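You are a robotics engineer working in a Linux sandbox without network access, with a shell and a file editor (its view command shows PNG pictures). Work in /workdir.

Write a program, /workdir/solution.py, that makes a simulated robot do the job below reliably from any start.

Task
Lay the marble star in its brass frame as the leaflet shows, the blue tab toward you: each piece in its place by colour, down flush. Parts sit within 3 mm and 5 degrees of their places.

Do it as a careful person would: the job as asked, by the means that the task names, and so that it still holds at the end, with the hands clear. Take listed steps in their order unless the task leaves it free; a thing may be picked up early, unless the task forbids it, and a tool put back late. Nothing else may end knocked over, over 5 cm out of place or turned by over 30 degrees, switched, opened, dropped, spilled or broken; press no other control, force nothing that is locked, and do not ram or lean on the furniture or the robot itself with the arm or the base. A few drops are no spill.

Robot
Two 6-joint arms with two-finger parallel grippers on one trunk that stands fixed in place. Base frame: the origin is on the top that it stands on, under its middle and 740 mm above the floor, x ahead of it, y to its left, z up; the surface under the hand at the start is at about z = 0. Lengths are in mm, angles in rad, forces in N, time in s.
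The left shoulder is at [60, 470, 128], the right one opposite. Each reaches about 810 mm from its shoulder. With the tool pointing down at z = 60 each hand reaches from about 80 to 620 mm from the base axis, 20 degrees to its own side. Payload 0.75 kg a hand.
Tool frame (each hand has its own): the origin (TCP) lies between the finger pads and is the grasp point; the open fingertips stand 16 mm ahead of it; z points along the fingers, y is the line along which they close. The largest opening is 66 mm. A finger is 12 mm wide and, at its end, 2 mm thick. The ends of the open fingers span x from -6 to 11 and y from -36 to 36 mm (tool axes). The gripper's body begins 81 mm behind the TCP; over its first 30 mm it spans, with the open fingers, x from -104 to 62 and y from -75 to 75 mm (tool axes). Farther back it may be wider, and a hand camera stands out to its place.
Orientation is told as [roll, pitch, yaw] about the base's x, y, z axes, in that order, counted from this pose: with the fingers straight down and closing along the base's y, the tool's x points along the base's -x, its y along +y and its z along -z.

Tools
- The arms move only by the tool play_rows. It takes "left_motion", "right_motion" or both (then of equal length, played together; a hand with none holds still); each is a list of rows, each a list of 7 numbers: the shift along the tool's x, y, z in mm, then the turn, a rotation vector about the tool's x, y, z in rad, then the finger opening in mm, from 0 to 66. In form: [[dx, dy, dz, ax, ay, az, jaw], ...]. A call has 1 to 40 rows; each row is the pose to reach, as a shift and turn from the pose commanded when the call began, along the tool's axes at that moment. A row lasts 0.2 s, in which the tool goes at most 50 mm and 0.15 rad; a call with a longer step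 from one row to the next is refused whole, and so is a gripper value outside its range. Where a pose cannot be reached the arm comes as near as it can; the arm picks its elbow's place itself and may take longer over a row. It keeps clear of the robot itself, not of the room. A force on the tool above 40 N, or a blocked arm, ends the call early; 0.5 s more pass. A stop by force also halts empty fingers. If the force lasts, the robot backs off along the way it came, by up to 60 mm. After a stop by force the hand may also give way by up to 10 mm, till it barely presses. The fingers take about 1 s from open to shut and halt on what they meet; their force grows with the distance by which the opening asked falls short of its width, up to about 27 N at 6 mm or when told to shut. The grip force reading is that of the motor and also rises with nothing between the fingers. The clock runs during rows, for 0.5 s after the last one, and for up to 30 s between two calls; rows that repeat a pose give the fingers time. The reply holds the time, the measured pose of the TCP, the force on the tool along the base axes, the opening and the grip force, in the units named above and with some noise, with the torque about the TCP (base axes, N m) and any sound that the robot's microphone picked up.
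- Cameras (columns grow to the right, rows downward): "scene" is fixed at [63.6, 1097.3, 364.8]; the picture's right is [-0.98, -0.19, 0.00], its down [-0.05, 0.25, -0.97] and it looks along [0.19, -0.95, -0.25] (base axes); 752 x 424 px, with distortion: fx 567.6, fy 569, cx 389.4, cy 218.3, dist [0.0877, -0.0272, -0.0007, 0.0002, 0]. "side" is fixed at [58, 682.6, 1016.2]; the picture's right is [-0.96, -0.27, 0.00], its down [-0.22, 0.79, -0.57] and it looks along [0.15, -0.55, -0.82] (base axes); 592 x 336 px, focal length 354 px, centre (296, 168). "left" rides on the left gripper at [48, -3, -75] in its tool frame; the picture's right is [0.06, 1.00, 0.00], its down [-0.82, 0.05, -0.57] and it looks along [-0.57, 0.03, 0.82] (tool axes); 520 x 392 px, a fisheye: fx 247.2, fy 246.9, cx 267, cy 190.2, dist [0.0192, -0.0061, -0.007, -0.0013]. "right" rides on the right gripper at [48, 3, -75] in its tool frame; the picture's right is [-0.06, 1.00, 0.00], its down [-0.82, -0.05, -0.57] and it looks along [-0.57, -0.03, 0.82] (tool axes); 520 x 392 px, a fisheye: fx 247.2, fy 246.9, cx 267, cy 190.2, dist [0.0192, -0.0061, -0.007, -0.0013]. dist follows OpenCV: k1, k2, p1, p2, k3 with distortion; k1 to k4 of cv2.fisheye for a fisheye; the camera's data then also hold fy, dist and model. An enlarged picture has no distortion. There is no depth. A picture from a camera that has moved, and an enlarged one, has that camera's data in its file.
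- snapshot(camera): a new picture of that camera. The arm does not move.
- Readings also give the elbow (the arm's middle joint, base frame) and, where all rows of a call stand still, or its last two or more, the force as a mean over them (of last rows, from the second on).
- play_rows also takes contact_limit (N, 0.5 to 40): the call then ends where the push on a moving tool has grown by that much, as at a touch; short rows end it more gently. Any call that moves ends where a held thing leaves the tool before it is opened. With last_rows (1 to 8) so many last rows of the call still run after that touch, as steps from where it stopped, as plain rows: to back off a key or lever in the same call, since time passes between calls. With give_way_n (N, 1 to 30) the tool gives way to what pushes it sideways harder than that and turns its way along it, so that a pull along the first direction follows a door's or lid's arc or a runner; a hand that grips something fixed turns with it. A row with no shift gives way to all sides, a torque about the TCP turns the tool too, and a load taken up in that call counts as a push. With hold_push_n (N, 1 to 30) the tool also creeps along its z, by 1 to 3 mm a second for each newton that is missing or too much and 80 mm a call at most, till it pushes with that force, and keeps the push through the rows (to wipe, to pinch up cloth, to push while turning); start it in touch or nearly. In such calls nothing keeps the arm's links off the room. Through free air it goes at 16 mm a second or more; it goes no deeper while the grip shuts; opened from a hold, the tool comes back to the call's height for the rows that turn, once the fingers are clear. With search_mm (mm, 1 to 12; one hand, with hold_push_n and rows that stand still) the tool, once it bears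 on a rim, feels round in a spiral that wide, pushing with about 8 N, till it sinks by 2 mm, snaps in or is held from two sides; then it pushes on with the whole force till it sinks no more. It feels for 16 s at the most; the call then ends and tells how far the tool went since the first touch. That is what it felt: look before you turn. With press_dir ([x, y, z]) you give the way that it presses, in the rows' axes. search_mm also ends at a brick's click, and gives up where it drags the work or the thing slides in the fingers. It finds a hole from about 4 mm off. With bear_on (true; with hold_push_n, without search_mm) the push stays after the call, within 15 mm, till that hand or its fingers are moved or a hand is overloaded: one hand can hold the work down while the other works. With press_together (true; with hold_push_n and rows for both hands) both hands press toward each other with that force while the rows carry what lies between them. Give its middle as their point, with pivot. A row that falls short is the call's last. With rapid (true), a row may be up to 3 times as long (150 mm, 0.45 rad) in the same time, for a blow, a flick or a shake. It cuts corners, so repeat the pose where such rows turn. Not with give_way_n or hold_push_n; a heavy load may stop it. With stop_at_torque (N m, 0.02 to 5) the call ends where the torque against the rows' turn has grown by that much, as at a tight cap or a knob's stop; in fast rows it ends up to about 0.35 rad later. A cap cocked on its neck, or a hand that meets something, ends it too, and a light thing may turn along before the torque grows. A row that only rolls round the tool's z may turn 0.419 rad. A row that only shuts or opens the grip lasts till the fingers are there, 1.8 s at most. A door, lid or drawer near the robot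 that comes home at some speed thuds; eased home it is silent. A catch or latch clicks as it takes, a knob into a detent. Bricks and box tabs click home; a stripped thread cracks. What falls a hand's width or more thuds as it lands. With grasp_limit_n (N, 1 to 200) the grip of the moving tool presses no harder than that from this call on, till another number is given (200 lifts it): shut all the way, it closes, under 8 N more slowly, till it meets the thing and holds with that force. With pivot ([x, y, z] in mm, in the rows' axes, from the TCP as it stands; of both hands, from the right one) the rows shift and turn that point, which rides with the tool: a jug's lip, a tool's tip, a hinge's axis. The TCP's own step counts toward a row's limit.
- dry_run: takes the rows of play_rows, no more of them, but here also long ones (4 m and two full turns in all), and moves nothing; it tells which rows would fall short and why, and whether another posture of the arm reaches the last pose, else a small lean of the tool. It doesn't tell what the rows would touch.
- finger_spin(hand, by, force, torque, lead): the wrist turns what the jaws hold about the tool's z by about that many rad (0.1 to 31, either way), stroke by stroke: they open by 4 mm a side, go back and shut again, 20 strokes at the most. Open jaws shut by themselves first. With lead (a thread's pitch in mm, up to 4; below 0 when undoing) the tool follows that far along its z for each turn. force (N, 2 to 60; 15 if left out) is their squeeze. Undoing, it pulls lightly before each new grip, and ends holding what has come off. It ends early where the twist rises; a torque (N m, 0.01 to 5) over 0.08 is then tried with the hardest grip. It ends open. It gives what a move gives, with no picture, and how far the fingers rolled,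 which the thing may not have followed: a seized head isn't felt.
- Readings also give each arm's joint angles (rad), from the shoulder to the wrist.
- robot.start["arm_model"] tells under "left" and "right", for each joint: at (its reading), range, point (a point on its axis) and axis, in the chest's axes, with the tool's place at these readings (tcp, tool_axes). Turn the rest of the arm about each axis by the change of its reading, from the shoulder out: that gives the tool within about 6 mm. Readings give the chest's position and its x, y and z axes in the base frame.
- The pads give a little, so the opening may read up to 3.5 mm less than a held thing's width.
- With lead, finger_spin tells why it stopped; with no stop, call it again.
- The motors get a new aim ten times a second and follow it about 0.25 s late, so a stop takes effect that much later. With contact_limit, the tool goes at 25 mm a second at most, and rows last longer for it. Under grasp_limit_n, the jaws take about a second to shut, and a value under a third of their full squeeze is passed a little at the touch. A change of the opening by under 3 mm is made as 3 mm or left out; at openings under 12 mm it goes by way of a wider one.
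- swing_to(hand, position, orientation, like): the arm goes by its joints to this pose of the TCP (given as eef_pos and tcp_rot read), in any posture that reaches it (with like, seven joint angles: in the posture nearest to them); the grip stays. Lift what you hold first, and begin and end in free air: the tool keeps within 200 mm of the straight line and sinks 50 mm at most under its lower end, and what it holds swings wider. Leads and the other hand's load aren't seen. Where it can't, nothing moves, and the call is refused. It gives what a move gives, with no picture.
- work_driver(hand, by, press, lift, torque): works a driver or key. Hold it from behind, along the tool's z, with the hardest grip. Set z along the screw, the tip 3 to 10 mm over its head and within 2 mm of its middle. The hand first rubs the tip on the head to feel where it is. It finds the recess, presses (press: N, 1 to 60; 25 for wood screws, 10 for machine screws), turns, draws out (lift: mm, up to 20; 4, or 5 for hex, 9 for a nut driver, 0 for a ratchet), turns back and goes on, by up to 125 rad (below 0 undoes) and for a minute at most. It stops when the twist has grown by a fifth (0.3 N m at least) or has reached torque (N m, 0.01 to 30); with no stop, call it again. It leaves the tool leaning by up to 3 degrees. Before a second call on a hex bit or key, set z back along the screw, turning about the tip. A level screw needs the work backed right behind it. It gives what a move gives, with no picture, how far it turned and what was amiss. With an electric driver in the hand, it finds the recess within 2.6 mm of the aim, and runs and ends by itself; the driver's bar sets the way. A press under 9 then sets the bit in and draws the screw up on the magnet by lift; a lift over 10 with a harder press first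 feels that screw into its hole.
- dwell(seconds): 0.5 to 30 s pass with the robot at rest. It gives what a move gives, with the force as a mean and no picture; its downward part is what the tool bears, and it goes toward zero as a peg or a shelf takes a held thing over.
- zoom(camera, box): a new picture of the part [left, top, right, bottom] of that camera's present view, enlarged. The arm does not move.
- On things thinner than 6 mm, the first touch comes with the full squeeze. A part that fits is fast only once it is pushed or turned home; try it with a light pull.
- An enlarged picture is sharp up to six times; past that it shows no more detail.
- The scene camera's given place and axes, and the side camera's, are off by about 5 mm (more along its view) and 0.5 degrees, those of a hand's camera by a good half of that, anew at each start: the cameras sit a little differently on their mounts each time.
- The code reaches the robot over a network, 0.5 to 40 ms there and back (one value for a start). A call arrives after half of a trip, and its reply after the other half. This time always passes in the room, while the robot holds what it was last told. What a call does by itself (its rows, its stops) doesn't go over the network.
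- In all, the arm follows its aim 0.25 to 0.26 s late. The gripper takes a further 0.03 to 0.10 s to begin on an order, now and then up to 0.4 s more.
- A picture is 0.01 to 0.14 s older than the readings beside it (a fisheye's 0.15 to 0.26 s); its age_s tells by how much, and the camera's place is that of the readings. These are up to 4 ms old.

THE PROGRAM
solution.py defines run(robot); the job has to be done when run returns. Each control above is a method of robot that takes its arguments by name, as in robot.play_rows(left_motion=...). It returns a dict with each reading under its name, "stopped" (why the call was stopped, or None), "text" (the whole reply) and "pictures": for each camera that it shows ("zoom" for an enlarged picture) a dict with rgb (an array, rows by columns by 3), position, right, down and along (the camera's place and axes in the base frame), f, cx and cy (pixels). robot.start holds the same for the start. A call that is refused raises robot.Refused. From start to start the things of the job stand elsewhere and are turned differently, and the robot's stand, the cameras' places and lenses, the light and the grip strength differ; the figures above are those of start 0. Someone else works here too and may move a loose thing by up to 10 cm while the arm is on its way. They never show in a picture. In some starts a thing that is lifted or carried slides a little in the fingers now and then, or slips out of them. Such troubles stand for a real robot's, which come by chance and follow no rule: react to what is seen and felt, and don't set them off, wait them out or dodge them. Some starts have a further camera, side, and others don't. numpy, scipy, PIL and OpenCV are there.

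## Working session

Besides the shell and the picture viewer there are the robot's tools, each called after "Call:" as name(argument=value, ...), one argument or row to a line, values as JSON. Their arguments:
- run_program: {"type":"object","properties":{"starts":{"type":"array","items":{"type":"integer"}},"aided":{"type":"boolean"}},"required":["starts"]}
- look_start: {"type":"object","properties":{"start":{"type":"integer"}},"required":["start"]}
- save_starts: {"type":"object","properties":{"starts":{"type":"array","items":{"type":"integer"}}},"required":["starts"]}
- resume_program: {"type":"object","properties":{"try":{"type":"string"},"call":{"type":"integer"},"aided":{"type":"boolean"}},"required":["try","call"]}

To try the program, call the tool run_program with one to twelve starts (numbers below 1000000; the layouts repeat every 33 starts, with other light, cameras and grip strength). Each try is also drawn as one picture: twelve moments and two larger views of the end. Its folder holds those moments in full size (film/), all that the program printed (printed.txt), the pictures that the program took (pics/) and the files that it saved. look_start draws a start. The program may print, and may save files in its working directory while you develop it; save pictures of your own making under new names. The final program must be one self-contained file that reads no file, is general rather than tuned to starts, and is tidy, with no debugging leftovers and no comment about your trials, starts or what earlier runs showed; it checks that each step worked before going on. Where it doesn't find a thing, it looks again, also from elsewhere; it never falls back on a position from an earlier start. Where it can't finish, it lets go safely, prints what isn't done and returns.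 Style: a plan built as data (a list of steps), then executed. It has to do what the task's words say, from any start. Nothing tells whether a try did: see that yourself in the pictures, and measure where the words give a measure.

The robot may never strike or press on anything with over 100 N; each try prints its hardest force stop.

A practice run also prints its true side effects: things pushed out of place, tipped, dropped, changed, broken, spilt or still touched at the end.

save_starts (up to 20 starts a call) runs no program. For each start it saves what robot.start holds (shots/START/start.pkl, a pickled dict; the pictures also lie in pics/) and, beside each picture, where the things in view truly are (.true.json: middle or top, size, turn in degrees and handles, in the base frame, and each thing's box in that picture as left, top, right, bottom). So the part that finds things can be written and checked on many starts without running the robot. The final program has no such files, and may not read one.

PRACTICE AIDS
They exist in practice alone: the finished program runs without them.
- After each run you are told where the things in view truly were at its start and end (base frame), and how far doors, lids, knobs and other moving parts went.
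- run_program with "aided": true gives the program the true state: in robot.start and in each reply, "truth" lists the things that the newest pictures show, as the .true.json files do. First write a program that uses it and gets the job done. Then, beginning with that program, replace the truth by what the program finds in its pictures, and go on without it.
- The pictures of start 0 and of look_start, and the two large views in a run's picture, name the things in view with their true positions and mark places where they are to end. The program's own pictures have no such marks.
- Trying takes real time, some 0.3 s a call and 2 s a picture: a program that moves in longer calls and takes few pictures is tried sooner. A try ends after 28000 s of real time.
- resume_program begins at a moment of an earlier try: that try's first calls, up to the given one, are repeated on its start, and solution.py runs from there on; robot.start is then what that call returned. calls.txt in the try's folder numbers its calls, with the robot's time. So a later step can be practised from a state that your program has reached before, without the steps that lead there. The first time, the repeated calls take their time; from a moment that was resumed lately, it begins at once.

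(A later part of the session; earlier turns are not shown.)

Call:
run_program(
  starts=[0],
  aided=true,
)

```text
start 0: the program ran to its end; ended at 0 s after 4 calls; force stops 0; side effects: none; picture: runs/003_start0/film.png
truly, at the start (base frame, mm): green marble diamond middle [110.0, 164.0, 9.0], turned 148.0 degrees; black marble diamond middle [566.0, -311.0, 9.0], turned -105.0 degrees; green marble diamond middle [424.0, 390.0, 9.0], turned -76.0 degrees; black marble diamond middle [347.0, -294.0, 9.0], turned -107.0 degrees; green marble diamond middle [418.0, 263.0, 9.0], turned -41.0 degrees; black marble diamond middle [443.0, -258.0, 9.0], turned 114.0 degrees; green marble diamond middle [209.0, -137.0, 9.0], turned -176.0 degrees; black marble diamond middle [268.0, 414.0, 9.0], turned 52.0 degrees; yellow marble square middle [301.0, 269.0, 9.0], turned -160.0 degrees; red marble square middle [137.0, -240.0, 9.0], turned 21.0 degrees; yellow marble square middle [366.0, -125.0, 9.0], turned -58.0 degrees; red marble square middle [498.0, 405.0, 9.0], turned -85.0 degrees; yellow marble square middle [470.0, -141.0, 9.0], turned -98.0 degrees; red marble square middle [615.0, 330.0, 9.0], turned 94.0 degrees; yellow marble square middle [493.0, 510.0, 9.0], turned 62.0 degrees; red marble square middle [219.0, -269.0, 9.0], turned -97.0 degrees
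truly, at the end (base frame, mm): green marble diamond middle [110.0, 164.0, 9.0], turned 148.0 degrees; black marble diamond middle [566.0, -311.0, 9.0], turned -105.0 degrees; green marble diamond middle [424.0, 390.0, 9.0], turned -76.0 degrees; black marble diamond middle [347.0, -294.0, 9.0], turned -107.0 degrees; green marble diamond middle [418.0, 263.0, 9.0], turned -41.0 degrees; black marble diamond middle [443.0, -258.0, 9.0], turned 114.0 degrees; green marble diamond middle [209.0, -137.0, 9.0], turned -176.0 degrees; black marble diamond middle [268.0, 414.0, 9.0], turned 52.0 degrees; yellow marble square middle [301.0, 269.0, 9.0], turned -160.0 degrees; red marble square middle [137.0, -240.0, 9.0], turned 21.0 degrees; yellow marble square middle [366.0, -125.0, 9.0], turned -58.0 degrees; red marble square middle [498.0, 405.0, 9.0], turned -85.0 degrees; yellow marble square middle [470.0, -141.0, 9.0], turned -98.0 degrees; red marble square middle [615.0, 330.0, 9.0], turned 94.0 degrees; yellow marble square middle [493.0, 510.0, 9.0], turned 62.0 degrees; red marble square middle [219.0, -269.0, 9.0], turned -97.0 degrees
: 0, 'foot_top_z': [0.0, 18.0]}, {'name': 'black marble diamond', 'centre': [347.0, -294.0, 9.0], 'size': [85.0, 36.0, 18.0], 'yaw': -107.0, 'tilt': 0, 'foot_top_z': [0.0, 18.0]}, {'name': 'green marble diamond', 'centre': [418.0, 263.0, 9.0], 'size': [85.0, 36.0, 18.0], 'yaw': -41.0, 'tilt': 0, 'foot_top_z': [0.0, 18.0]}, {'name': 'black marble diamond', 'centre': [443.0, -258.0, 9.0], 'size': [85.0, 36.0, 18.0], 'yaw': 114.0, 'tilt': 0, 'foot_top_z': [0.0, 18.0]}, {'name': 'green marble diamond', 'centre': [209.0, -137.0, 9.0], 'size': [85.0, 36.0, 18.0], 'yaw': -176.0, 'tilt': 0, 'foot_top_z': [0.0, 18.0]}, {'name': 'black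 marble diamond', 'centre': [268.0, 414.0, 9.0], 'size': [85.0, 36.0, 18.0], 'yaw': 52.0, 'tilt': 0, 'foot_top_z': [0.0, 18.0]}, {'name': 'yellow marble square', 'centre': [301.0, 269.0, 9.0], 'size': [49.0, 49.0, 18.0], 'yaw': -160.0, 'tilt': 0, 'foot_top_z': [0.0, 18.0]}, {'name': 'red marble square', 'centre': [137.0, -240.0, 9.0], 'size': [49.0, 49.0, 18.0], 'yaw': 21.0, 'tilt': 0, 'foot_top_z': [0.0, 18.0]}, {'name': 'yellow marble square', 'centre': [366.0, -125.0, 9.0], 'size': [49.0, 49.0, 18.0], 'yaw': -58.0, 'tilt': 0, 'foot_top_z': [0.0, 18.0]}, {'name': 'red marble square', 'centre': [498.0, 405.0, 9.0], 'size': [49.0, 49.0, 18.0], 'yaw': -85.0, 'tilt': 0, 'foot_top_z': [0.0, 18.0]}, {'name': 'yellow marble square', 'centre': [470.0, -141.0, 9.0], 'size': [49.0, 49.0, 18.0], 'yaw': -98.0, 'tilt': 0, 'foot_top_z': [0.0, 18.0]}, {'name': 'red marble square', 'centre': [615.0, 330.0, 9.0], 'size': [49.0, 49.0, 18.0], 'yaw': 94.0, 'tilt': 0, 'foot_top_z': [0.0, 18.0]}, {'name': 'yellow marble square', 'centre': [493.0, 510.0, 9.0], 'size': [49.0, 49.0, 18.0], 'yaw': 62.0, 'tilt': 0, 'foot_top_z': [0.0, 18.0]}, {'name': 'red marble square', 'centre': [219.0, -269.0, 9.0], 'size': [49.0, 49.0, 18.0], 'yaw': -97.0, 'tilt': 0, 'foot_top_z': [0.0, 18.0]}]
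2.04 times; it has an f, cx and cy of its own
{'position': array([  58. ,  682.6, 1016.2]), 'right': array([-0.9625, -0.2713,  0.    ]), 'down': array([-0.2235,  0.7927, -0.5672]), 'along': array([ 0.1539, -0.5459, -0.8236]), 'f': 720.1, 'cx': 532.2, 'cy': 240.3, 'age_s': 0.073} (336, 592, 3)
1.02 times; it has an f, cx and cy of its own
{'position': array([ 261.5, -278.3,  410.7]), 'right': array([ 0.0586,  0.9982, -0.0108]), 'down': array([ 0.8221, -0.0421,  0.5678]), 'along': array([ 0.5663, -0.0423, -0.8231]), 'f': 252.8, 'cx': -22.4, 'cy': 542.0, 'age_s': 0.207} (520, 520, 3)
```

```bash
cd /workdir; ls -R runs/003_start0; cat runs/003_start0/calls.txt; head -c 1500 runs/003_start0/printed.txt
```

```text
runs/003_start0:
calls.txt
film
film.png
pics
printed.txt
solution.py

runs/003_start0/film:
00_0s.png
01_0s.png
02_0s.png
03_0s.png
04_0s.png
05_0s.png
06_0s.png
07_0s.png
08_0s.png
09_0s.png
10_0s.png
11_0s.png

runs/003_start0/pics:
000_left.json
000_left.png
000_right.json
000_right.png
000_scene.json
000_scene.png
000_side.json
000_side.png
001_zoom.json
001_zoom.png
002_zoom.json
002_zoom.png
003_zoom.json
003_zoom.png
004_zoom.json
004_zoom.png
1 0.1 s zoom
2 0.1 s zoom
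3 0.1 s zoom
4 0.1 s zoom
['Refused', 'start']
[{'name': 'green marble diamond', 'centre': [110.0, 164.0, 9.0], 'size': [85.0, 36.0, 18.0], 'yaw': 148.0, 'tilt': 0, 'foot_top_z': [0.0, 18.0]}, {'name': 'black marble diamond', 'centre': [566.0, -311.0, 9.0], 'size': [85.0, 36.0, 18.0], 'yaw': -105.0, 'tilt': 0, 'foot_top_z': [0.0, 18.0]}, {'name': 'green marble diamond', 'centre': [424.0, 390.0, 9.0], 'size': [85.0, 36.0, 18.0], 'yaw': -76.0, 'tilt': 0, 'foot_top_z': [0.0, 18.0]}, {'name': 'black marble diamond', 'centre': [347.0, -294.0, 9.0], 'size': [85.0, 36.0, 18.0], 'yaw': -107.0, 'tilt': 0, 'foot_top_z': [0.0, 18.0]}, {'name': 'green marble diamond', 'centre': [418.0, 263.0, 9.0], 'size': [85.0, 36.0, 18.0], 'yaw': -41.0, 'tilt': 0, 'foot_top_z': [0.0, 18.0]}, {'name': 'black marble diamond', 'centre': [443.0, -258.0, 9.0], 'size': [85.0, 36.0, 18.0], 'yaw': 114.0, 'tilt': 0, 'foot_top_z': [0.0, 18.0]}, {'name': 'green marble diamond', 'centre': [209.0, -137.0, 9.0], 'size': [85.0, 36.0, 18.0], 'yaw': -176.0, 'tilt': 0, 'foot_top_z': [0.0, 18.0]}, {'name': 'black marble diamond', 'centre': [268.0, 414.0, 9.0], 'size': [85.0, 36.0, 18.0], 'yaw': 52.0, 'tilt': 0, 'foot_top_z': [0.0, 18.0]}, {'name': 'yellow marble square', 'centre': [301.0, 269.0, 9.0], 'size': [49.0, 49.0, 18.0], 'yaw': -160.0, 'tilt': 0, 'foot_top_z': [0.0, 18.0]}, {'name': 'red marble square', 'centre': [137.0, -240.0, 9.0], 'size': [49.0, 49.0, 18.0], 'yaw': 21.0, 'tilt': 0, 'foot_top_z': [0.0, 18.0]}, {'name': 'yellow marble 
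```

View /workdir/runs/003_start0/film.png

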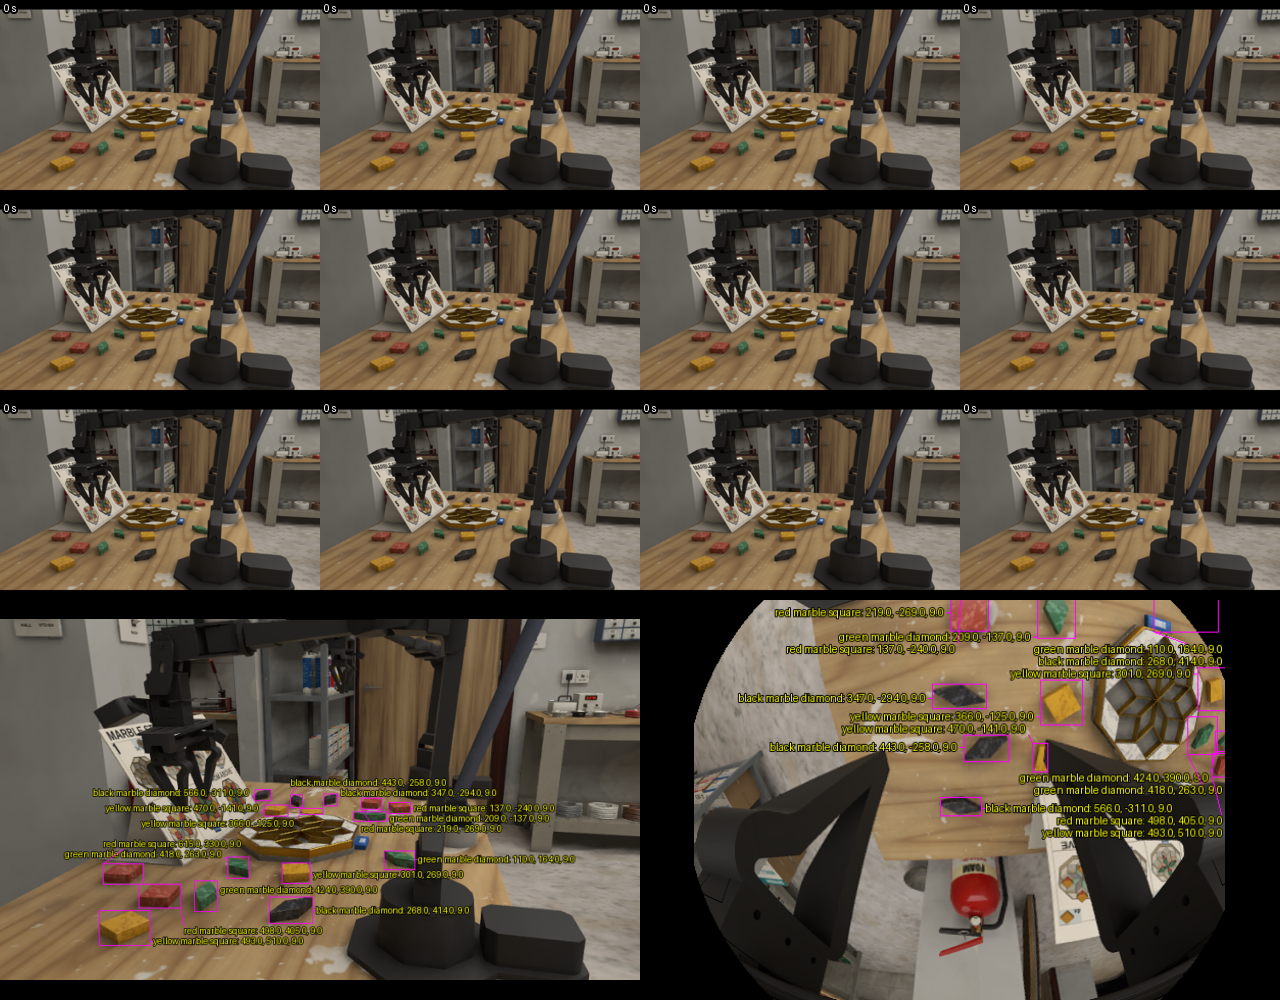

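```bash
cd /workdir; python3 -c "
from PIL import Image
ims=[Image.open(f'runs/003_start0/pics/00{i}_zoom.png') for i in (1,2,3,4)]
print([i.size for i in ims])
W=Image.new('RGB',(1500,1100))
W.paste(ims[0],(0,0));W.paste(ims[1],(750,0));W.paste(ims[2],(0,500));W.paste(ims[3],(800,500));W.save('view/z.png')"
```

```text
[(592, 336), (592, 336), (752, 421), (520, 520)]
```

View /workdir/view/z.png

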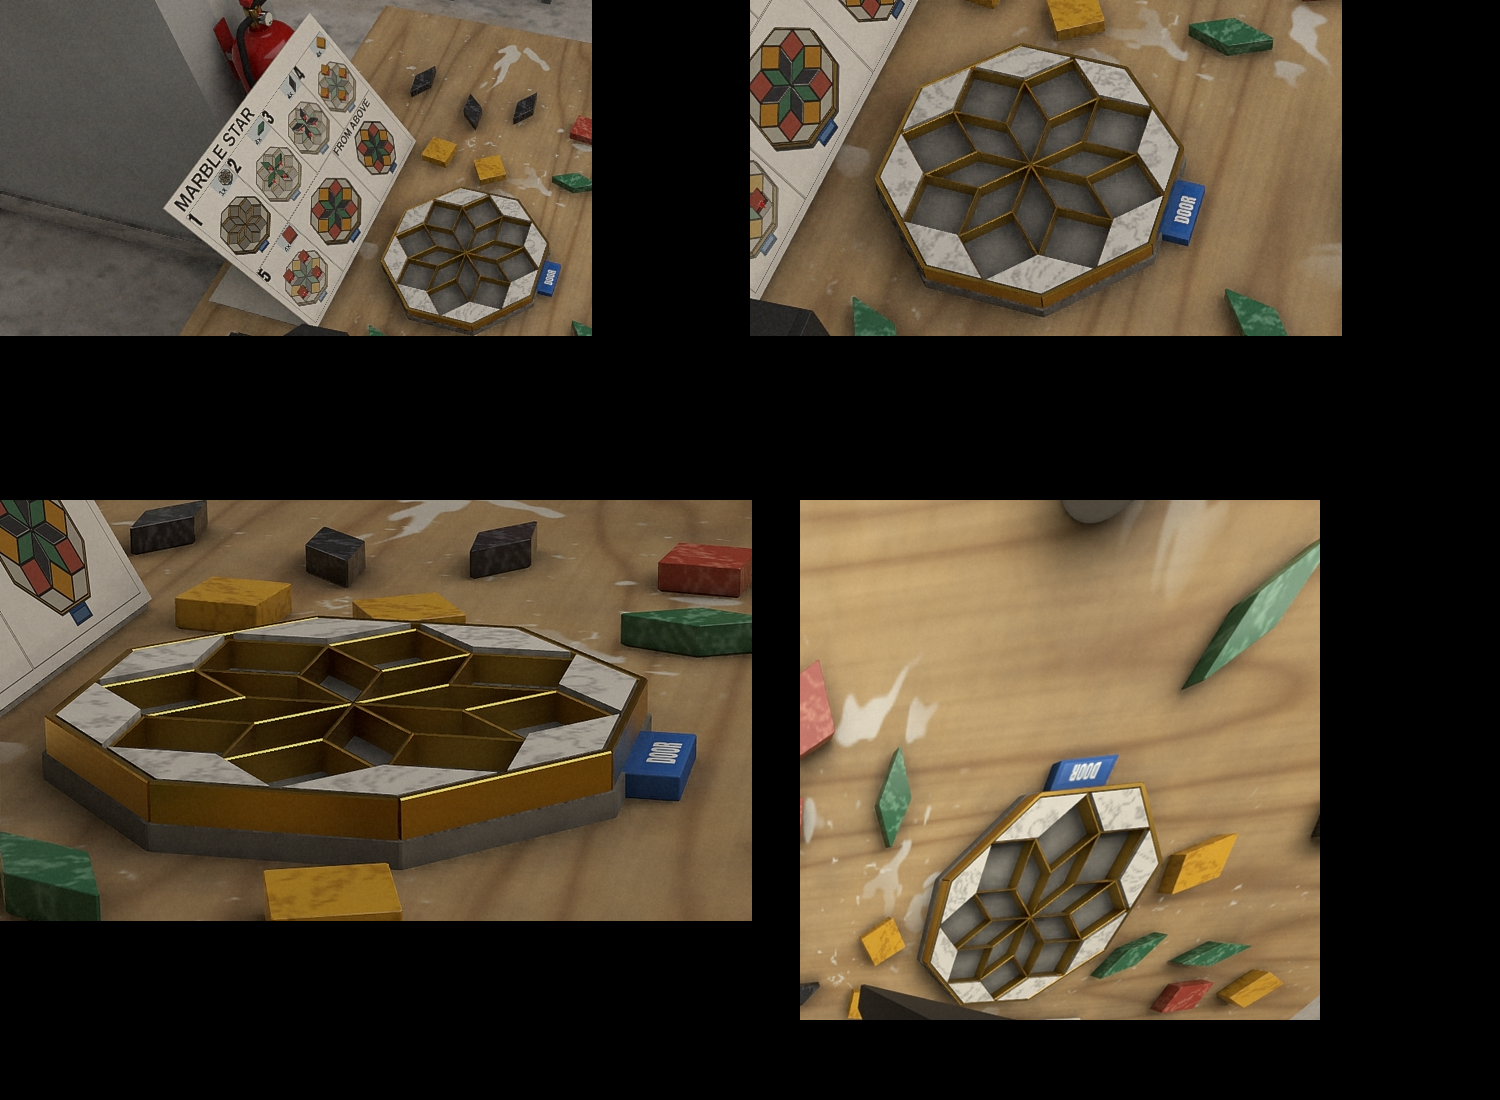

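```bash
cd /workdir; cat > solution.py <<'E'
import numpy as np
def run(robot):
    r=robot.zoom(camera='side', box=[110,50,250,130])
    r=robot.zoom(camera='side', box=[110,120,250,215])
    r=robot.zoom(camera='side', box=[195,100,245,150])
    r=robot.zoom(camera='side', box=[135,100,205,180])
E
python3 -c "
import pickle, numpy as np, cv2
from PIL import Image
ims=[]
for i in range(12,33):
    s=pickle.load(open(f'shots/{i}/start.pkl','rb'))
    im=s['pictures']['side']['rgb'].copy()
    cv2.putText(im,str(i),(5,25),0,0.8,(255,255,0),2)
    ims.append(cv2.resize(im,(592,336)))
Image.fromarray(np.vstack([np.hstack(ims[r*3:r*3+3]) for r in range(4)])).save('view/sides.png')
Image.fromarray(np.vstack([np.hstack(ims[r*3:r*3+3]) for r in range(4,7)])).save('view/sides2.png')
"
```

```text
(no output)
```

Call:
run_program(
  starts=[0],
)

```text
start 0: the program ran to its end; ended at 0 s after 4 calls; force stops 0; side effects: none; picture: runs/004_start0/film.png
truly, at the start (base frame, mm): green marble diamond middle [110.0, 164.0, 9.0], turned 148.0 degrees; black marble diamond middle [566.0, -311.0, 9.0], turned -105.0 degrees; green marble diamond middle [424.0, 390.0, 9.0], turned -76.0 degrees; black marble diamond middle [347.0, -294.0, 9.0], turned -107.0 degrees; green marble diamond middle [418.0, 263.0, 9.0], turned -41.0 degrees; black marble diamond middle [443.0, -258.0, 9.0], turned 114.0 degrees; green marble diamond middle [209.0, -137.0, 9.0], turned -176.0 degrees; black marble diamond middle [268.0, 414.0, 9.0], turned 52.0 degrees; yellow marble square middle [301.0, 269.0, 9.0], turned -160.0 degrees; red marble square middle [137.0, -240.0, 9.0], turned 21.0 degrees; yellow marble square middle [366.0, -125.0, 9.0], turned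 -58.0 degrees; red marble square middle [498.0, 405.0, 9.0], turned -85.0 degrees; yellow marble square middle [470.0, -141.0, 9.0], turned -98.0 degrees; red marble square middle [615.0, 330.0, 9.0], turned 94.0 degrees; yellow marble square middle [493.0, 510.0, 9.0], turned 62.0 degrees; red marble square middle [219.0, -269.0, 9.0], turned -97.0 degrees
truly, at the end (base frame, mm): green marble diamond middle [110.0, 164.0, 9.0], turned 148.0 degrees; black marble diamond middle [566.0, -311.0, 9.0], turned -105.0 degrees; green marble diamond middle [424.0, 390.0, 9.0], turned -76.0 degrees; black marble diamond middle [347.0, -294.0, 9.0], turned -107.0 degrees; green marble diamond middle [418.0, 263.0, 9.0], turned -41.0 degrees; black marble diamond middle [443.0, -258.0, 9.0], turned 114.0 degrees; green marble diamond middle [209.0, -137.0, 9.0], turned -176.0 degrees; black marble diamond middle [268.0, 414.0, 9.0], turned 52.0 degrees; yellow marble square middle [301.0, 269.0, 9.0], turned -160.0 degrees; red marble square middle [137.0, -240.0, 9.0], turned 21.0 degrees; yellow marble square middle [366.0, -125.0, 9.0], turned -58.0 degrees; red marble square middle [498.0, 405.0, 9.0], turned -85.0 degrees; yellow marble square middle [470.0, -141.0, 9.0], turned -98.0 degrees; red marble square middle [615.0, 330.0, 9.0], turned 94.0 degrees; yellow marble square middle [493.0, 510.0, 9.0], turned 62.0 degrees; red marble square middle [219.0, -269.0, 9.0], turned -97.0 degrees
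```

View /workdir/view/sides.png

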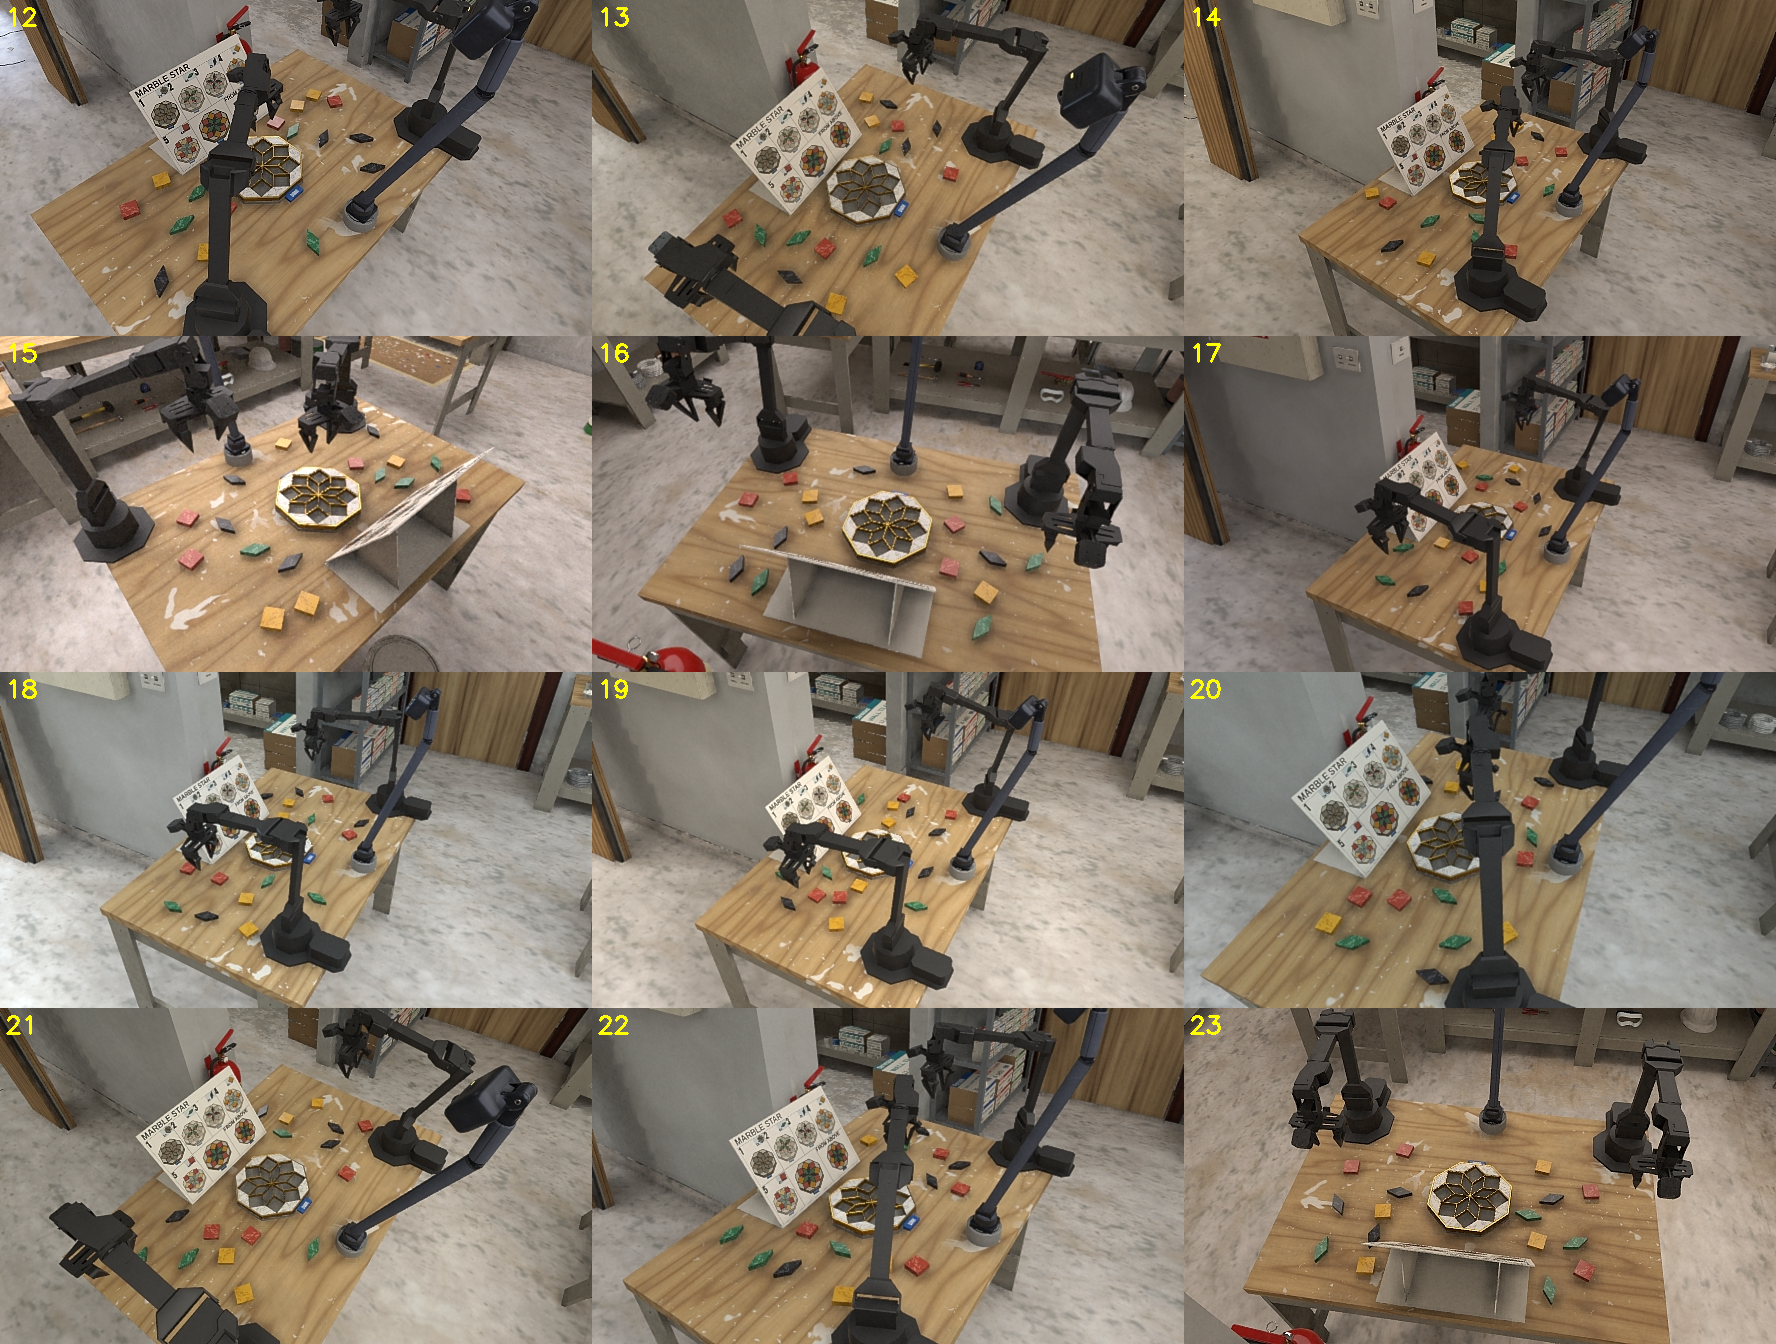

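```bash
cd /workdir; python3 -c "
from PIL import Image
ims=[Image.open(f'runs/004_start0/pics/00{i}_zoom.png') for i in (1,2,3,4)]
W=Image.new('RGB',(1184,672))
for k,i in enumerate(ims): W.paste(i,(592*(k%2),336*(k//2)))
W.resize((1776,1008),Image.LANCZOS).save('view/z.png')"
```

```text
(no output)
```

View /workdir/view/z.png

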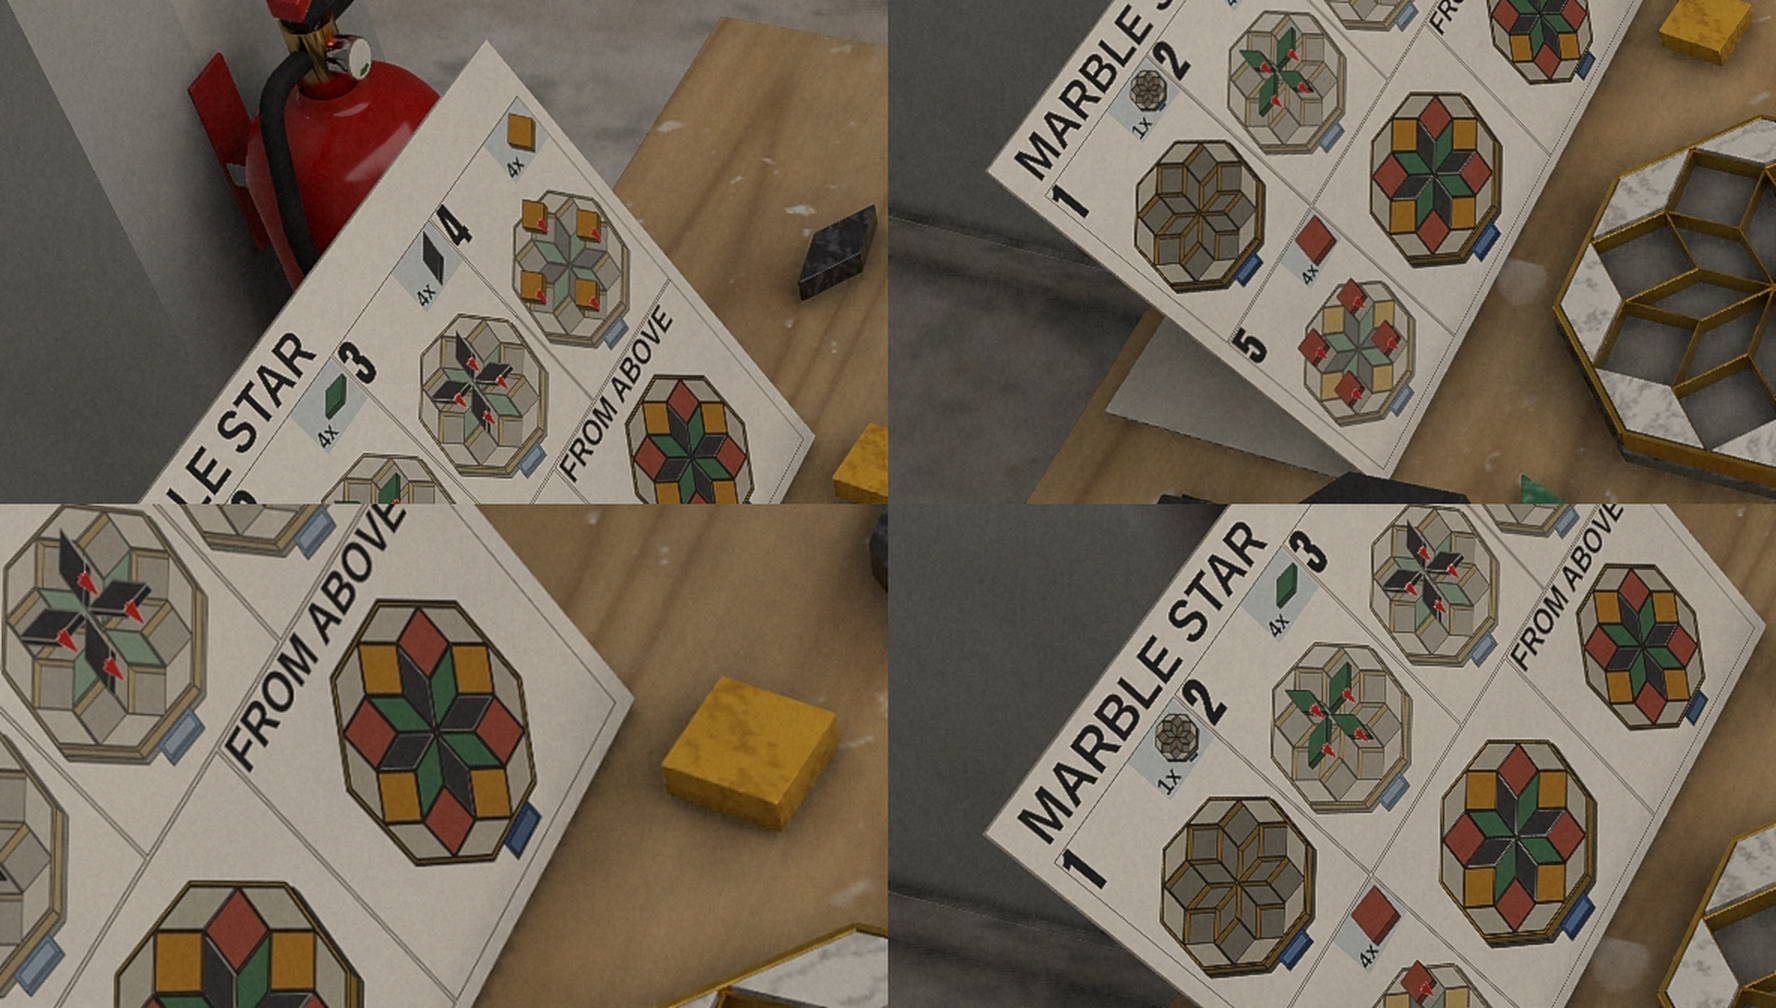

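```bash
cd /workdir; mkdir -p dev; cat > dev/base.py <<'E'
import numpy as np, cv2, pickle, time
from scipy.spatial.transform import Rotation as Rot
R0=np.diag([-1.,1.,-1.])
def rpy2R(r): return Rot.from_euler('xyz',r).as_matrix()@R0
def R2rpy(R): return Rot.from_matrix(R@R0).as_euler('xyz')
class Log:
    def __init__(s,robot):
        s.r=robot; s.log=[('start',{},robot.start)]; s.last=robot.start; s.Refused=robot.Refused
        s.cmd={h:(np.array(robot.start[h+'_eef_pos']),rpy2R(robot.start[h+'_tcp_rot'])) for h in('left','right')}
        s.jaw={'left':66,'right':66}
    def call(s,name,**k):
        t=time.time()
        r=getattr(s.r,name)(**k)
        d=dict(r); d['wall']=time.time()-t
        d['cmd']=dict(s.cmd)
        d['pictures']={c:dict(p) for c,p in r.get('pictures',{}).items()} if name in('snapshot','zoom') else list(r.get('pictures',{}))
        s.log.append((name,k,d))
        if 'left_eef_pos' in r: s.last=r
        return r
    def pose(s,h): return np.array(s.last[h+'_eef_pos']),rpy2R(s.last[h+'_tcp_rot'])
    def go(s,h,p,rpy=None,jaw=None,step=40,hold=0,R=None,**k):
        p0,Ra=s.cmd[h]; p=np.array(p,float)
        if R is None: R=Ra if rpy is None else rpy2R(rpy)
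        d=Ra.T@(p-p0); w=Rot.from_matrix(Ra.T@R).as_rotvec()
        n=int(max(1,np.ceil(np.linalg.norm(d)/step),np.ceil(np.linalg.norm(w)/0.14)))
        if jaw is not None: s.jaw[h]=jaw
        rows=[[*map(float,d*i/n),*map(float,w*i/n),s.jaw[h]] for i in range(1,n+1)]
        rows+=[rows[-1]]*hold
        s.cmd[h]=(p,R)
        return s.call('play_rows',**{h+'_motion':rows},**k)
    def swing(s,h,p,rpy):
        s.cmd[h]=(np.array(p,float),rpy2R(rpy))
        return s.call('swing_to',hand=h,position=list(map(float,p)),orientation=list(map(float,rpy)))
    def save(s): pickle.dump(s.log,open('log.pkl','wb'))
E
cat > dev/cam.py <<'E'
import numpy as np, cv2
def camR(p):
    R=np.array([p['right'],p['down'],p['along']],float).T
    u,_,v=np.linalg.svd(R); return u@v
def proj(p,X):
    X=np.asarray(X,float); x,y,z=X[...,0],X[...,1],X[...,2]
    f=p['f']; fy=p.get('fy',f); k=p.get('dist')
    if p.get('model')=='fisheye':
        r=np.hypot(x,y)+1e-12; t=np.arctan2(r,z); t2=t*t
        s=t*(1+t2*(k[0]+t2*(k[1]+t2*(k[2]+t2*k[3]))))/r
        a,b=x*s,y*s
    else:
        a,b=x/z,y/z
        if k is not None:
            r2=a*a+b*b; s=1+r2*(k[0]+r2*(k[1]+r2*k[4]))
            a,b=a*s+2*k[2]*a*b+k[3]*(r2+2*a*a), b*s+k[2]*(r2+2*b*b)+2*k[3]*a*b
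    return np.stack([f*a+p['cx'],fy*b+p['cy']],-1)
def rays(p,uv):
    uv=np.asarray(uv,float); f=p['f']; fy=p.get('fy',f); k=p.get('dist')
    a=(uv[...,0]-p['cx'])/f; b=(uv[...,1]-p['cy'])/fy
    if p.get('model')=='fisheye':
        r=np.hypot(a,b)+1e-12; t=r.copy()
        for _ in range(8):
            t2=t*t; t=r/(1+t2*(k[0]+t2*(k[1]+t2*(k[2]+t2*k[3]))))
        return np.stack([a/r*np.sin(t),b/r*np.sin(t),np.cos(t)],-1)
    if k is not None:
        a0,b0=a,b
        for _ in range(8):
            r2=a*a+b*b; s=1+r2*(k[0]+r2*(k[1]+r2*k[4]))
            a,b=(a0-2*k[2]*a*b-k[3]*(r2+2*a*a))/s,(b0-k[2]*(r2+2*b*b)-2*k[3]*a*b)/s
    d=np.stack([a,b,np.ones_like(a)],-1); return d/np.linalg.norm(d,axis=-1,keepdims=True)
def onplane(p,uv,z):
    d=rays(p,uv)@camR(p).T; c=np.array(p['position']); return c+d*((z-c[2])/d[...,2:3])
def wproj(p,X): return proj(p,(np.asarray(X)-p['position'])@camR(p))
E
cd dev; python3 -c "
import pickle,numpy as np,cv2
from cam import *
from PIL import Image
ims=[]
for i in range(33):
    s=pickle.load(open(f'../shots/{i}/start.pkl','rb'))
    p=s['pictures']['side']
    xs=np.arange(760,-60,-3.);ys=np.arange(620,-600,-3.)
    X,Y=np.meshgrid(xs,ys,indexing='ij')
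    uv=wproj(p,np.stack([X,Y,X*0+10],-1)).astype(np.float32)
    im=cv2.remap(p['rgb'],uv[...,0],uv[...,1],1)
    cv2.putText(im,str(i),(5,25),0,0.8,(255,255,0),2)
    ims.append(im)
Image.fromarray(np.vstack([np.hstack(ims[r*4:r*4+4]) for r in range(4)])).save('../view/top.png')
s=pickle.load(open(f'../shots/0/start.pkl','rb'))
p=s['pictures']['side']
print(onplane(p,[[264,174],[304,186]],28), onplane(p,[[190,207],[238,124]],0))
"
```

```text
[[339.31976744  80.22608789  28.        ]
 [197.96162476  89.4312409   28.        ]] [[ 5.37080061e+02  2.50112286e+02  1.13686838e-13]
 [ 5.16250964e+02 -1.27157626e+02  0.00000000e+00]]
```

View /workdir/view/top.png

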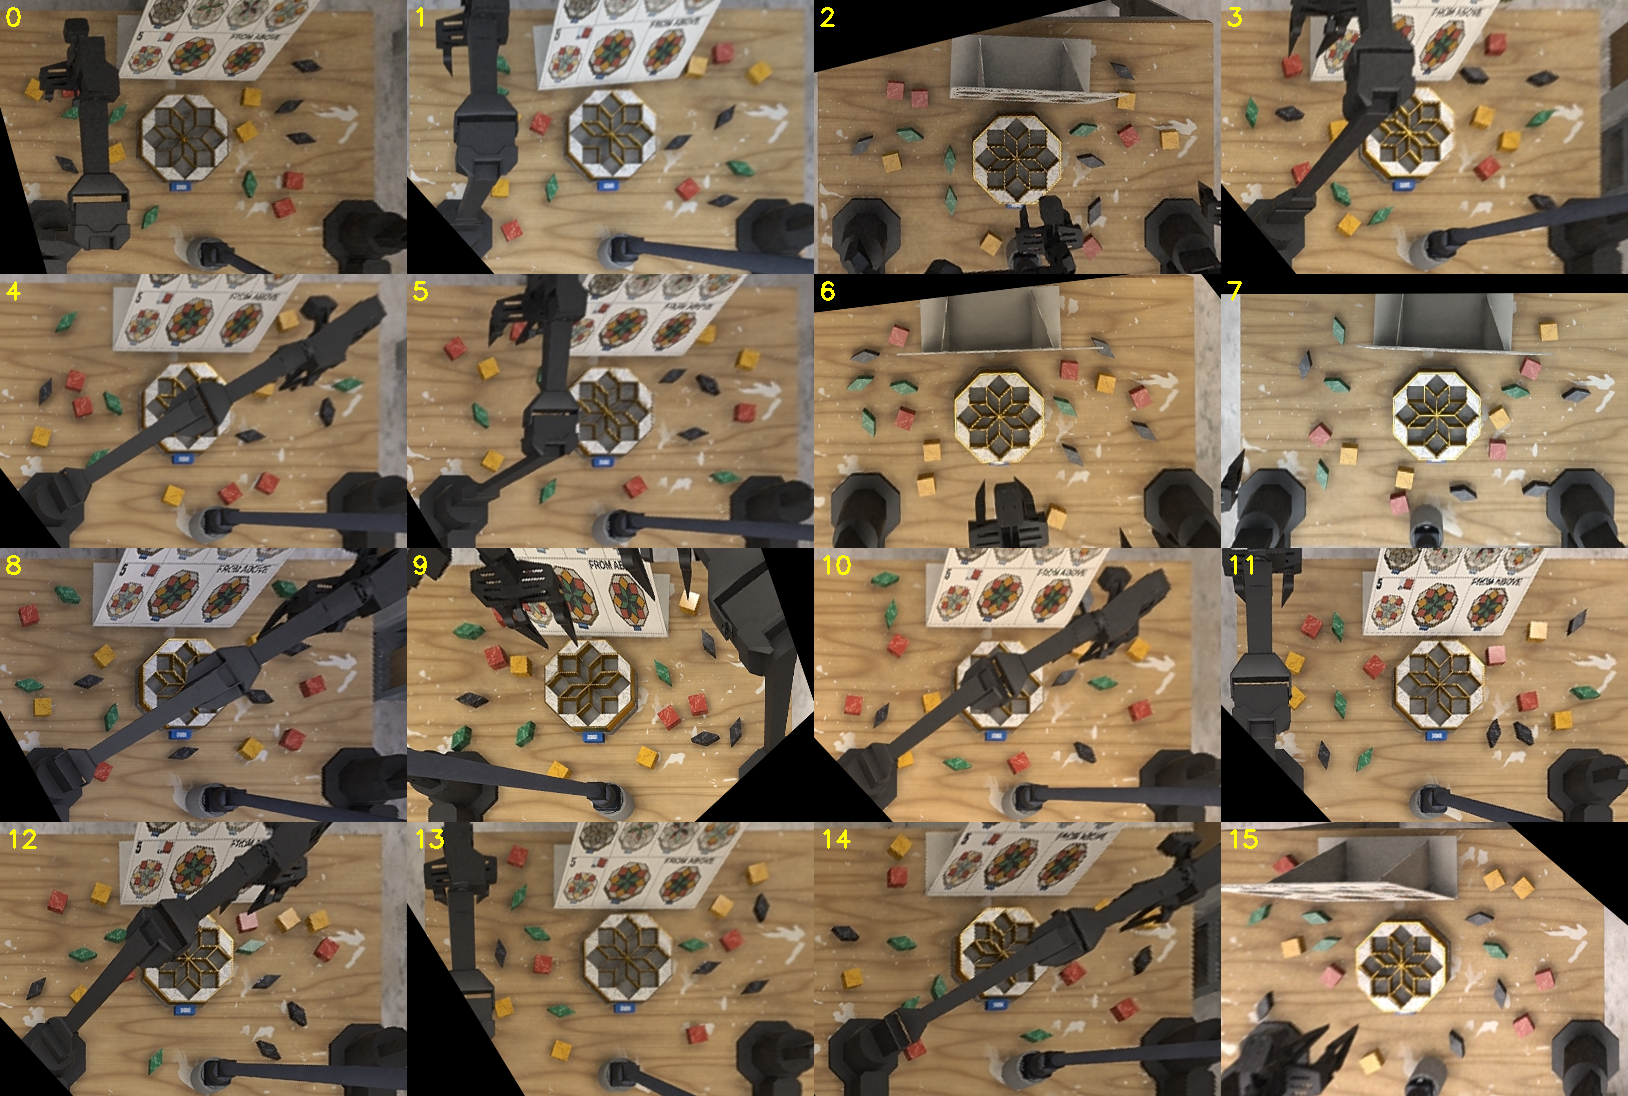

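```bash
cd /workdir; cat > dev/exp1.py <<'E'
def run(robot):
    L=Log(robot); h='left'
    def rep(tag):
        p,R=L.pose(h); pc,Rc=L.cmd[h]
        print(tag,'t',L.last['t'],'err',np.round(p-pc,1),np.round(np.degrees(Rot.from_matrix(R@Rc.T).as_rotvec()),2),L.last[h+'_joint angles'],L.last[h+'_ft_force'],'wall %.2f'%L.log[-1][2]['wall'],L.log[-1][2]['pictures'] if isinstance(L.log[-1][2]['pictures'],list) else '')
    r=L.go(h,[300,80,230],[0,0,0],hold=2); rep('a'); print(r['text'])
    r=L.call('snapshot',camera=h); rep('snap'); print(r['text'])
    L.go(h,[300,60,200],[0,-0.7,0],hold=2); rep('leaf')
    L.call('snapshot',camera=h)
    r=L.call('zoom',camera=h,box=[160,100,370,290]); rep('zoom')
    L.go(h,[300,80,200],[0,0.5,0],hold=2); rep('down')
    L.call('snapshot',camera=h)
    L.go(h,[340,80,120],[0,0,0],hold=2); rep('b')
    L.call('snapshot',camera=h)
    L.go(h,[340,80,70],[0,0,0],hold=2); rep('c')
    L.call('snapshot',camera=h)
    L.call('zoom',camera=h,box=[200,130,330,230])
    for ax in range(3):
        for sg in (1,-1,-1,1):
            for i in range(5):
                p=L.cmd[h][0].copy(); p[ax]+=sg*1.5
                L.go(h,p); rep('step %d %d'%(ax,sg))
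    L.save()
E
cat dev/base.py dev/exp1.py > solution.py
```

```text
(no output)
```

Call:
run_program(
  starts=[0],
  aided=true,
)

```text
start 0: the program ran to its end; ended at 53 s after 72 calls; force stops 0; side effects: none; picture: runs/005_start0/film.png
truly, at the start (base frame, mm): green marble diamond middle [110.0, 164.0, 9.0], turned 148.0 degrees; black marble diamond middle [566.0, -311.0, 9.0], turned -105.0 degrees; green marble diamond middle [424.0, 390.0, 9.0], turned -76.0 degrees; black marble diamond middle [347.0, -294.0, 9.0], turned -107.0 degrees; green marble diamond middle [418.0, 263.0, 9.0], turned -41.0 degrees; black marble diamond middle [443.0, -258.0, 9.0], turned 114.0 degrees; green marble diamond middle [209.0, -137.0, 9.0], turned -176.0 degrees; black marble diamond middle [268.0, 414.0, 9.0], turned 52.0 degrees; yellow marble square middle [301.0, 269.0, 9.0], turned -160.0 degrees; red marble square middle [137.0, -240.0, 9.0], turned 21.0 degrees; yellow marble square middle [366.0, -125.0, 9.0], turned -58.0 degrees; red marble square middle [498.0, 405.0, 9.0], turned -85.0 degrees; yellow marble square middle [470.0, -141.0, 9.0], turned -98.0 degrees; red marble square middle [615.0, 330.0, 9.0], turned 94.0 degrees; yellow marble square middle [493.0, 510.0, 9.0], turned 62.0 degrees; red marble square middle [219.0, -269.0, 9.0], turned -97.0 degrees
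truly, at the end (base frame, mm): green marble diamond middle [110.0, 164.0, 9.0], turned 148.0 degrees; black marble diamond middle [566.0, -311.0, 9.0], turned -105.0 degrees; green marble diamond middle [424.0, 390.0, 9.0], turned -76.0 degrees; black marble diamond middle [347.0, -294.0, 9.0], turned -107.0 degrees; green marble diamond middle [418.0, 263.0, 9.0], turned -41.0 degrees; black marble diamond middle [443.0, -258.0, 9.0], turned 114.0 degrees; green marble diamond middle [209.0, -137.0, 9.0], turned -176.0 degrees; black marble diamond middle [268.0, 414.0, 9.0], turned 52.0 degrees; yellow marble square middle [301.0, 269.0, 9.0], turned -160.0 degrees; red marble square middle [137.0, -240.0, 9.0], turned 21.0 degrees; yellow marble square middle [366.0, -125.0, 9.0], turned -58.0 degrees; red marble square middle [498.0, 405.0, 9.0], turned -85.0 degrees; yellow marble square middle [470.0, -141.0, 9.0], turned -98.0 degrees; red marble square middle [615.0, 330.0, 9.0], turned 94.0 degrees; yellow marble square middle [493.0, 510.0, 9.0], turned 62.0 degrees; red marble square middle [219.0, -269.0, 9.0], turned -97.0 degrees
.258, 0.953] [1.5, -0.2, -3.8] wall 0.26 []
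step 2 1 t 41.3 err [ -0.3   3.6 -12.2] [ 1.66  0.29 -0.  ] [0.949, 0.513, 0.0, 1.393, -0.012, 1.265, 0.953] [-3.2, 2.4, -6.0] wall 0.23 []
step 2 1 t 42.0 err [ -0.2   3.5 -12.5] [ 1.66  0.29 -0.  ] [0.949, 0.513, 0.0, 1.389, -0.012, 1.269, 0.953] [-1.6, 1.5, -6.0] wall 0.26 []
step 2 1 t 42.7 err [  0.    3.1 -13. ] [ 1.66  0.29 -0.  ] [0.949, 0.511, 0.0, 1.386, -0.012, 1.272, 0.953] [-2.4, 2.3, -5.0] wall 0.28 []
step 2 -1 t 43.5 err [  0.1   3.  -11.3] [ 1.66  0.29 -0.  ] [0.949, 0.511, 0.0, 1.386, -0.012, 1.272, 0.953] [3.8, -5.2, -2.3] wall 0.28 []
step 2 -1 t 44.1 err [ 0.3  2.7 -9.7] [ 1.6   0.17 -0.  ] [0.949, 0.511, 0.0, 1.386, -0.012, 1.271, 0.953] [3.4, -5.9, -2.1] wall 0.28 []
step 2 -1 t 44.9 err [ 0.7  2.3 -8.3] [ 1.38  0.11 -0.  ] [0.949, 0.511, 0.0, 1.386, -0.012, 1.267, 0.953] [3.1, -5.3, 0.0] wall 0.29 []
step 2 -1 t 45.6 err [ 1.3  1.3 -6.6] [ 1.2  -0.11  0.  ] [0.949, 0.511, 0.0, 1.386, -0.012, 1.262, 0.953] [5.3, -7.8, 1.2] wall 0.61 []
step 2 -1 t 46.3 err [ 1.8  1.5 -5.1] [ 1.09 -0.11  0.  ] [0.948, 0.511, 0.0, 1.386, -0.012, 1.258, 0.951] [3.9, -7.1, 2.6] wall 0.26 []
step 2 -1 t 47.0 err [ 2.2  1.  -4.5] [ 0.92 -0.29  0.  ] [0.948, 0.511, 0.0, 1.388, -0.012, 1.253, 0.951] [4.5, -7.2, 3.7] wall 0.24 []
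step 2 -1 t 47.7 err [ 1.7  1.6 -3.9] [ 0.97 -0.17  0.  ] [0.948, 0.511, 0.0, 1.393, -0.012, 1.25, 0.951] [4.2, -7.4, 2.6] wall 0.23 []
step 2 -1 t 48.4 err [ 2.   1.2 -2.6] [ 0.8  -0.29  0.  ] [0.948, 0.511, 0.0, 1.393, -0.012, 1.246, 0.951] [4.1, -4.4, 2.7] wall 0.23 []
step 2 -1 t 49.1 err [ 2.7  0.7 -1.5] [ 0.69 -0.4   0.  ] [0.948, 0.511, 0.0, 1.393, -0.012, 1.243, 0.951] [3.1, -3.4, 3.3] wall 0.25 []
step 2 -1 t 49.8 err [ 1.9  1.7 -2.1] [ 0.8 -0.4  0. ] [0.948, 0.511, 0.0, 1.4, -0.012, 1.239, 0.951] [3.1, -4.1, 3.9] wall 0.25 []
step 2 1 t 50.5 err [ 1.9  1.7 -3.7] [ 0.8 -0.4  0. ] [0.948, 0.511, 0.0, 1.4, -0.012, 1.239, 0.951] [2.1, -2.1, 2.0] wall 0.23 []
step 2 1 t 51.2 err [ 1.9  1.8 -5.3] [ 0.8  -0.29  0.  ] [0.948, 0.511, 0.0, 1.4, -0.012, 1.239, 0.951] [0.8, -1.7, 1.5] wall 0.56 []
step 2 1 t 51.9 err [ 1.6  2.2 -6.8] [ 0.92 -0.29  0.  ] [0.948, 0.511, 0.0, 1.4, -0.014, 1.241, 0.951] [0.4, 0.9, -1.4] wall 0.27 []
step 2 1 t 52.6 err [ 1.2  2.8 -7.9] [ 1.09 -0.11  0.  ] [0.948, 0.511, 0.0, 1.4, -0.014, 1.244, 0.951] [-0.4, -0.9, -2.6] wall 0.28 []
step 2 1 t 53.4 err [ 0.9  3.3 -9.3] [1.32 0.   0.  ] [0.948, 0.511, 0.0, 1.4, -0.014, 1.248, 0.951] [-0.9, 2.4, -3.1] wall 0.27 []
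```

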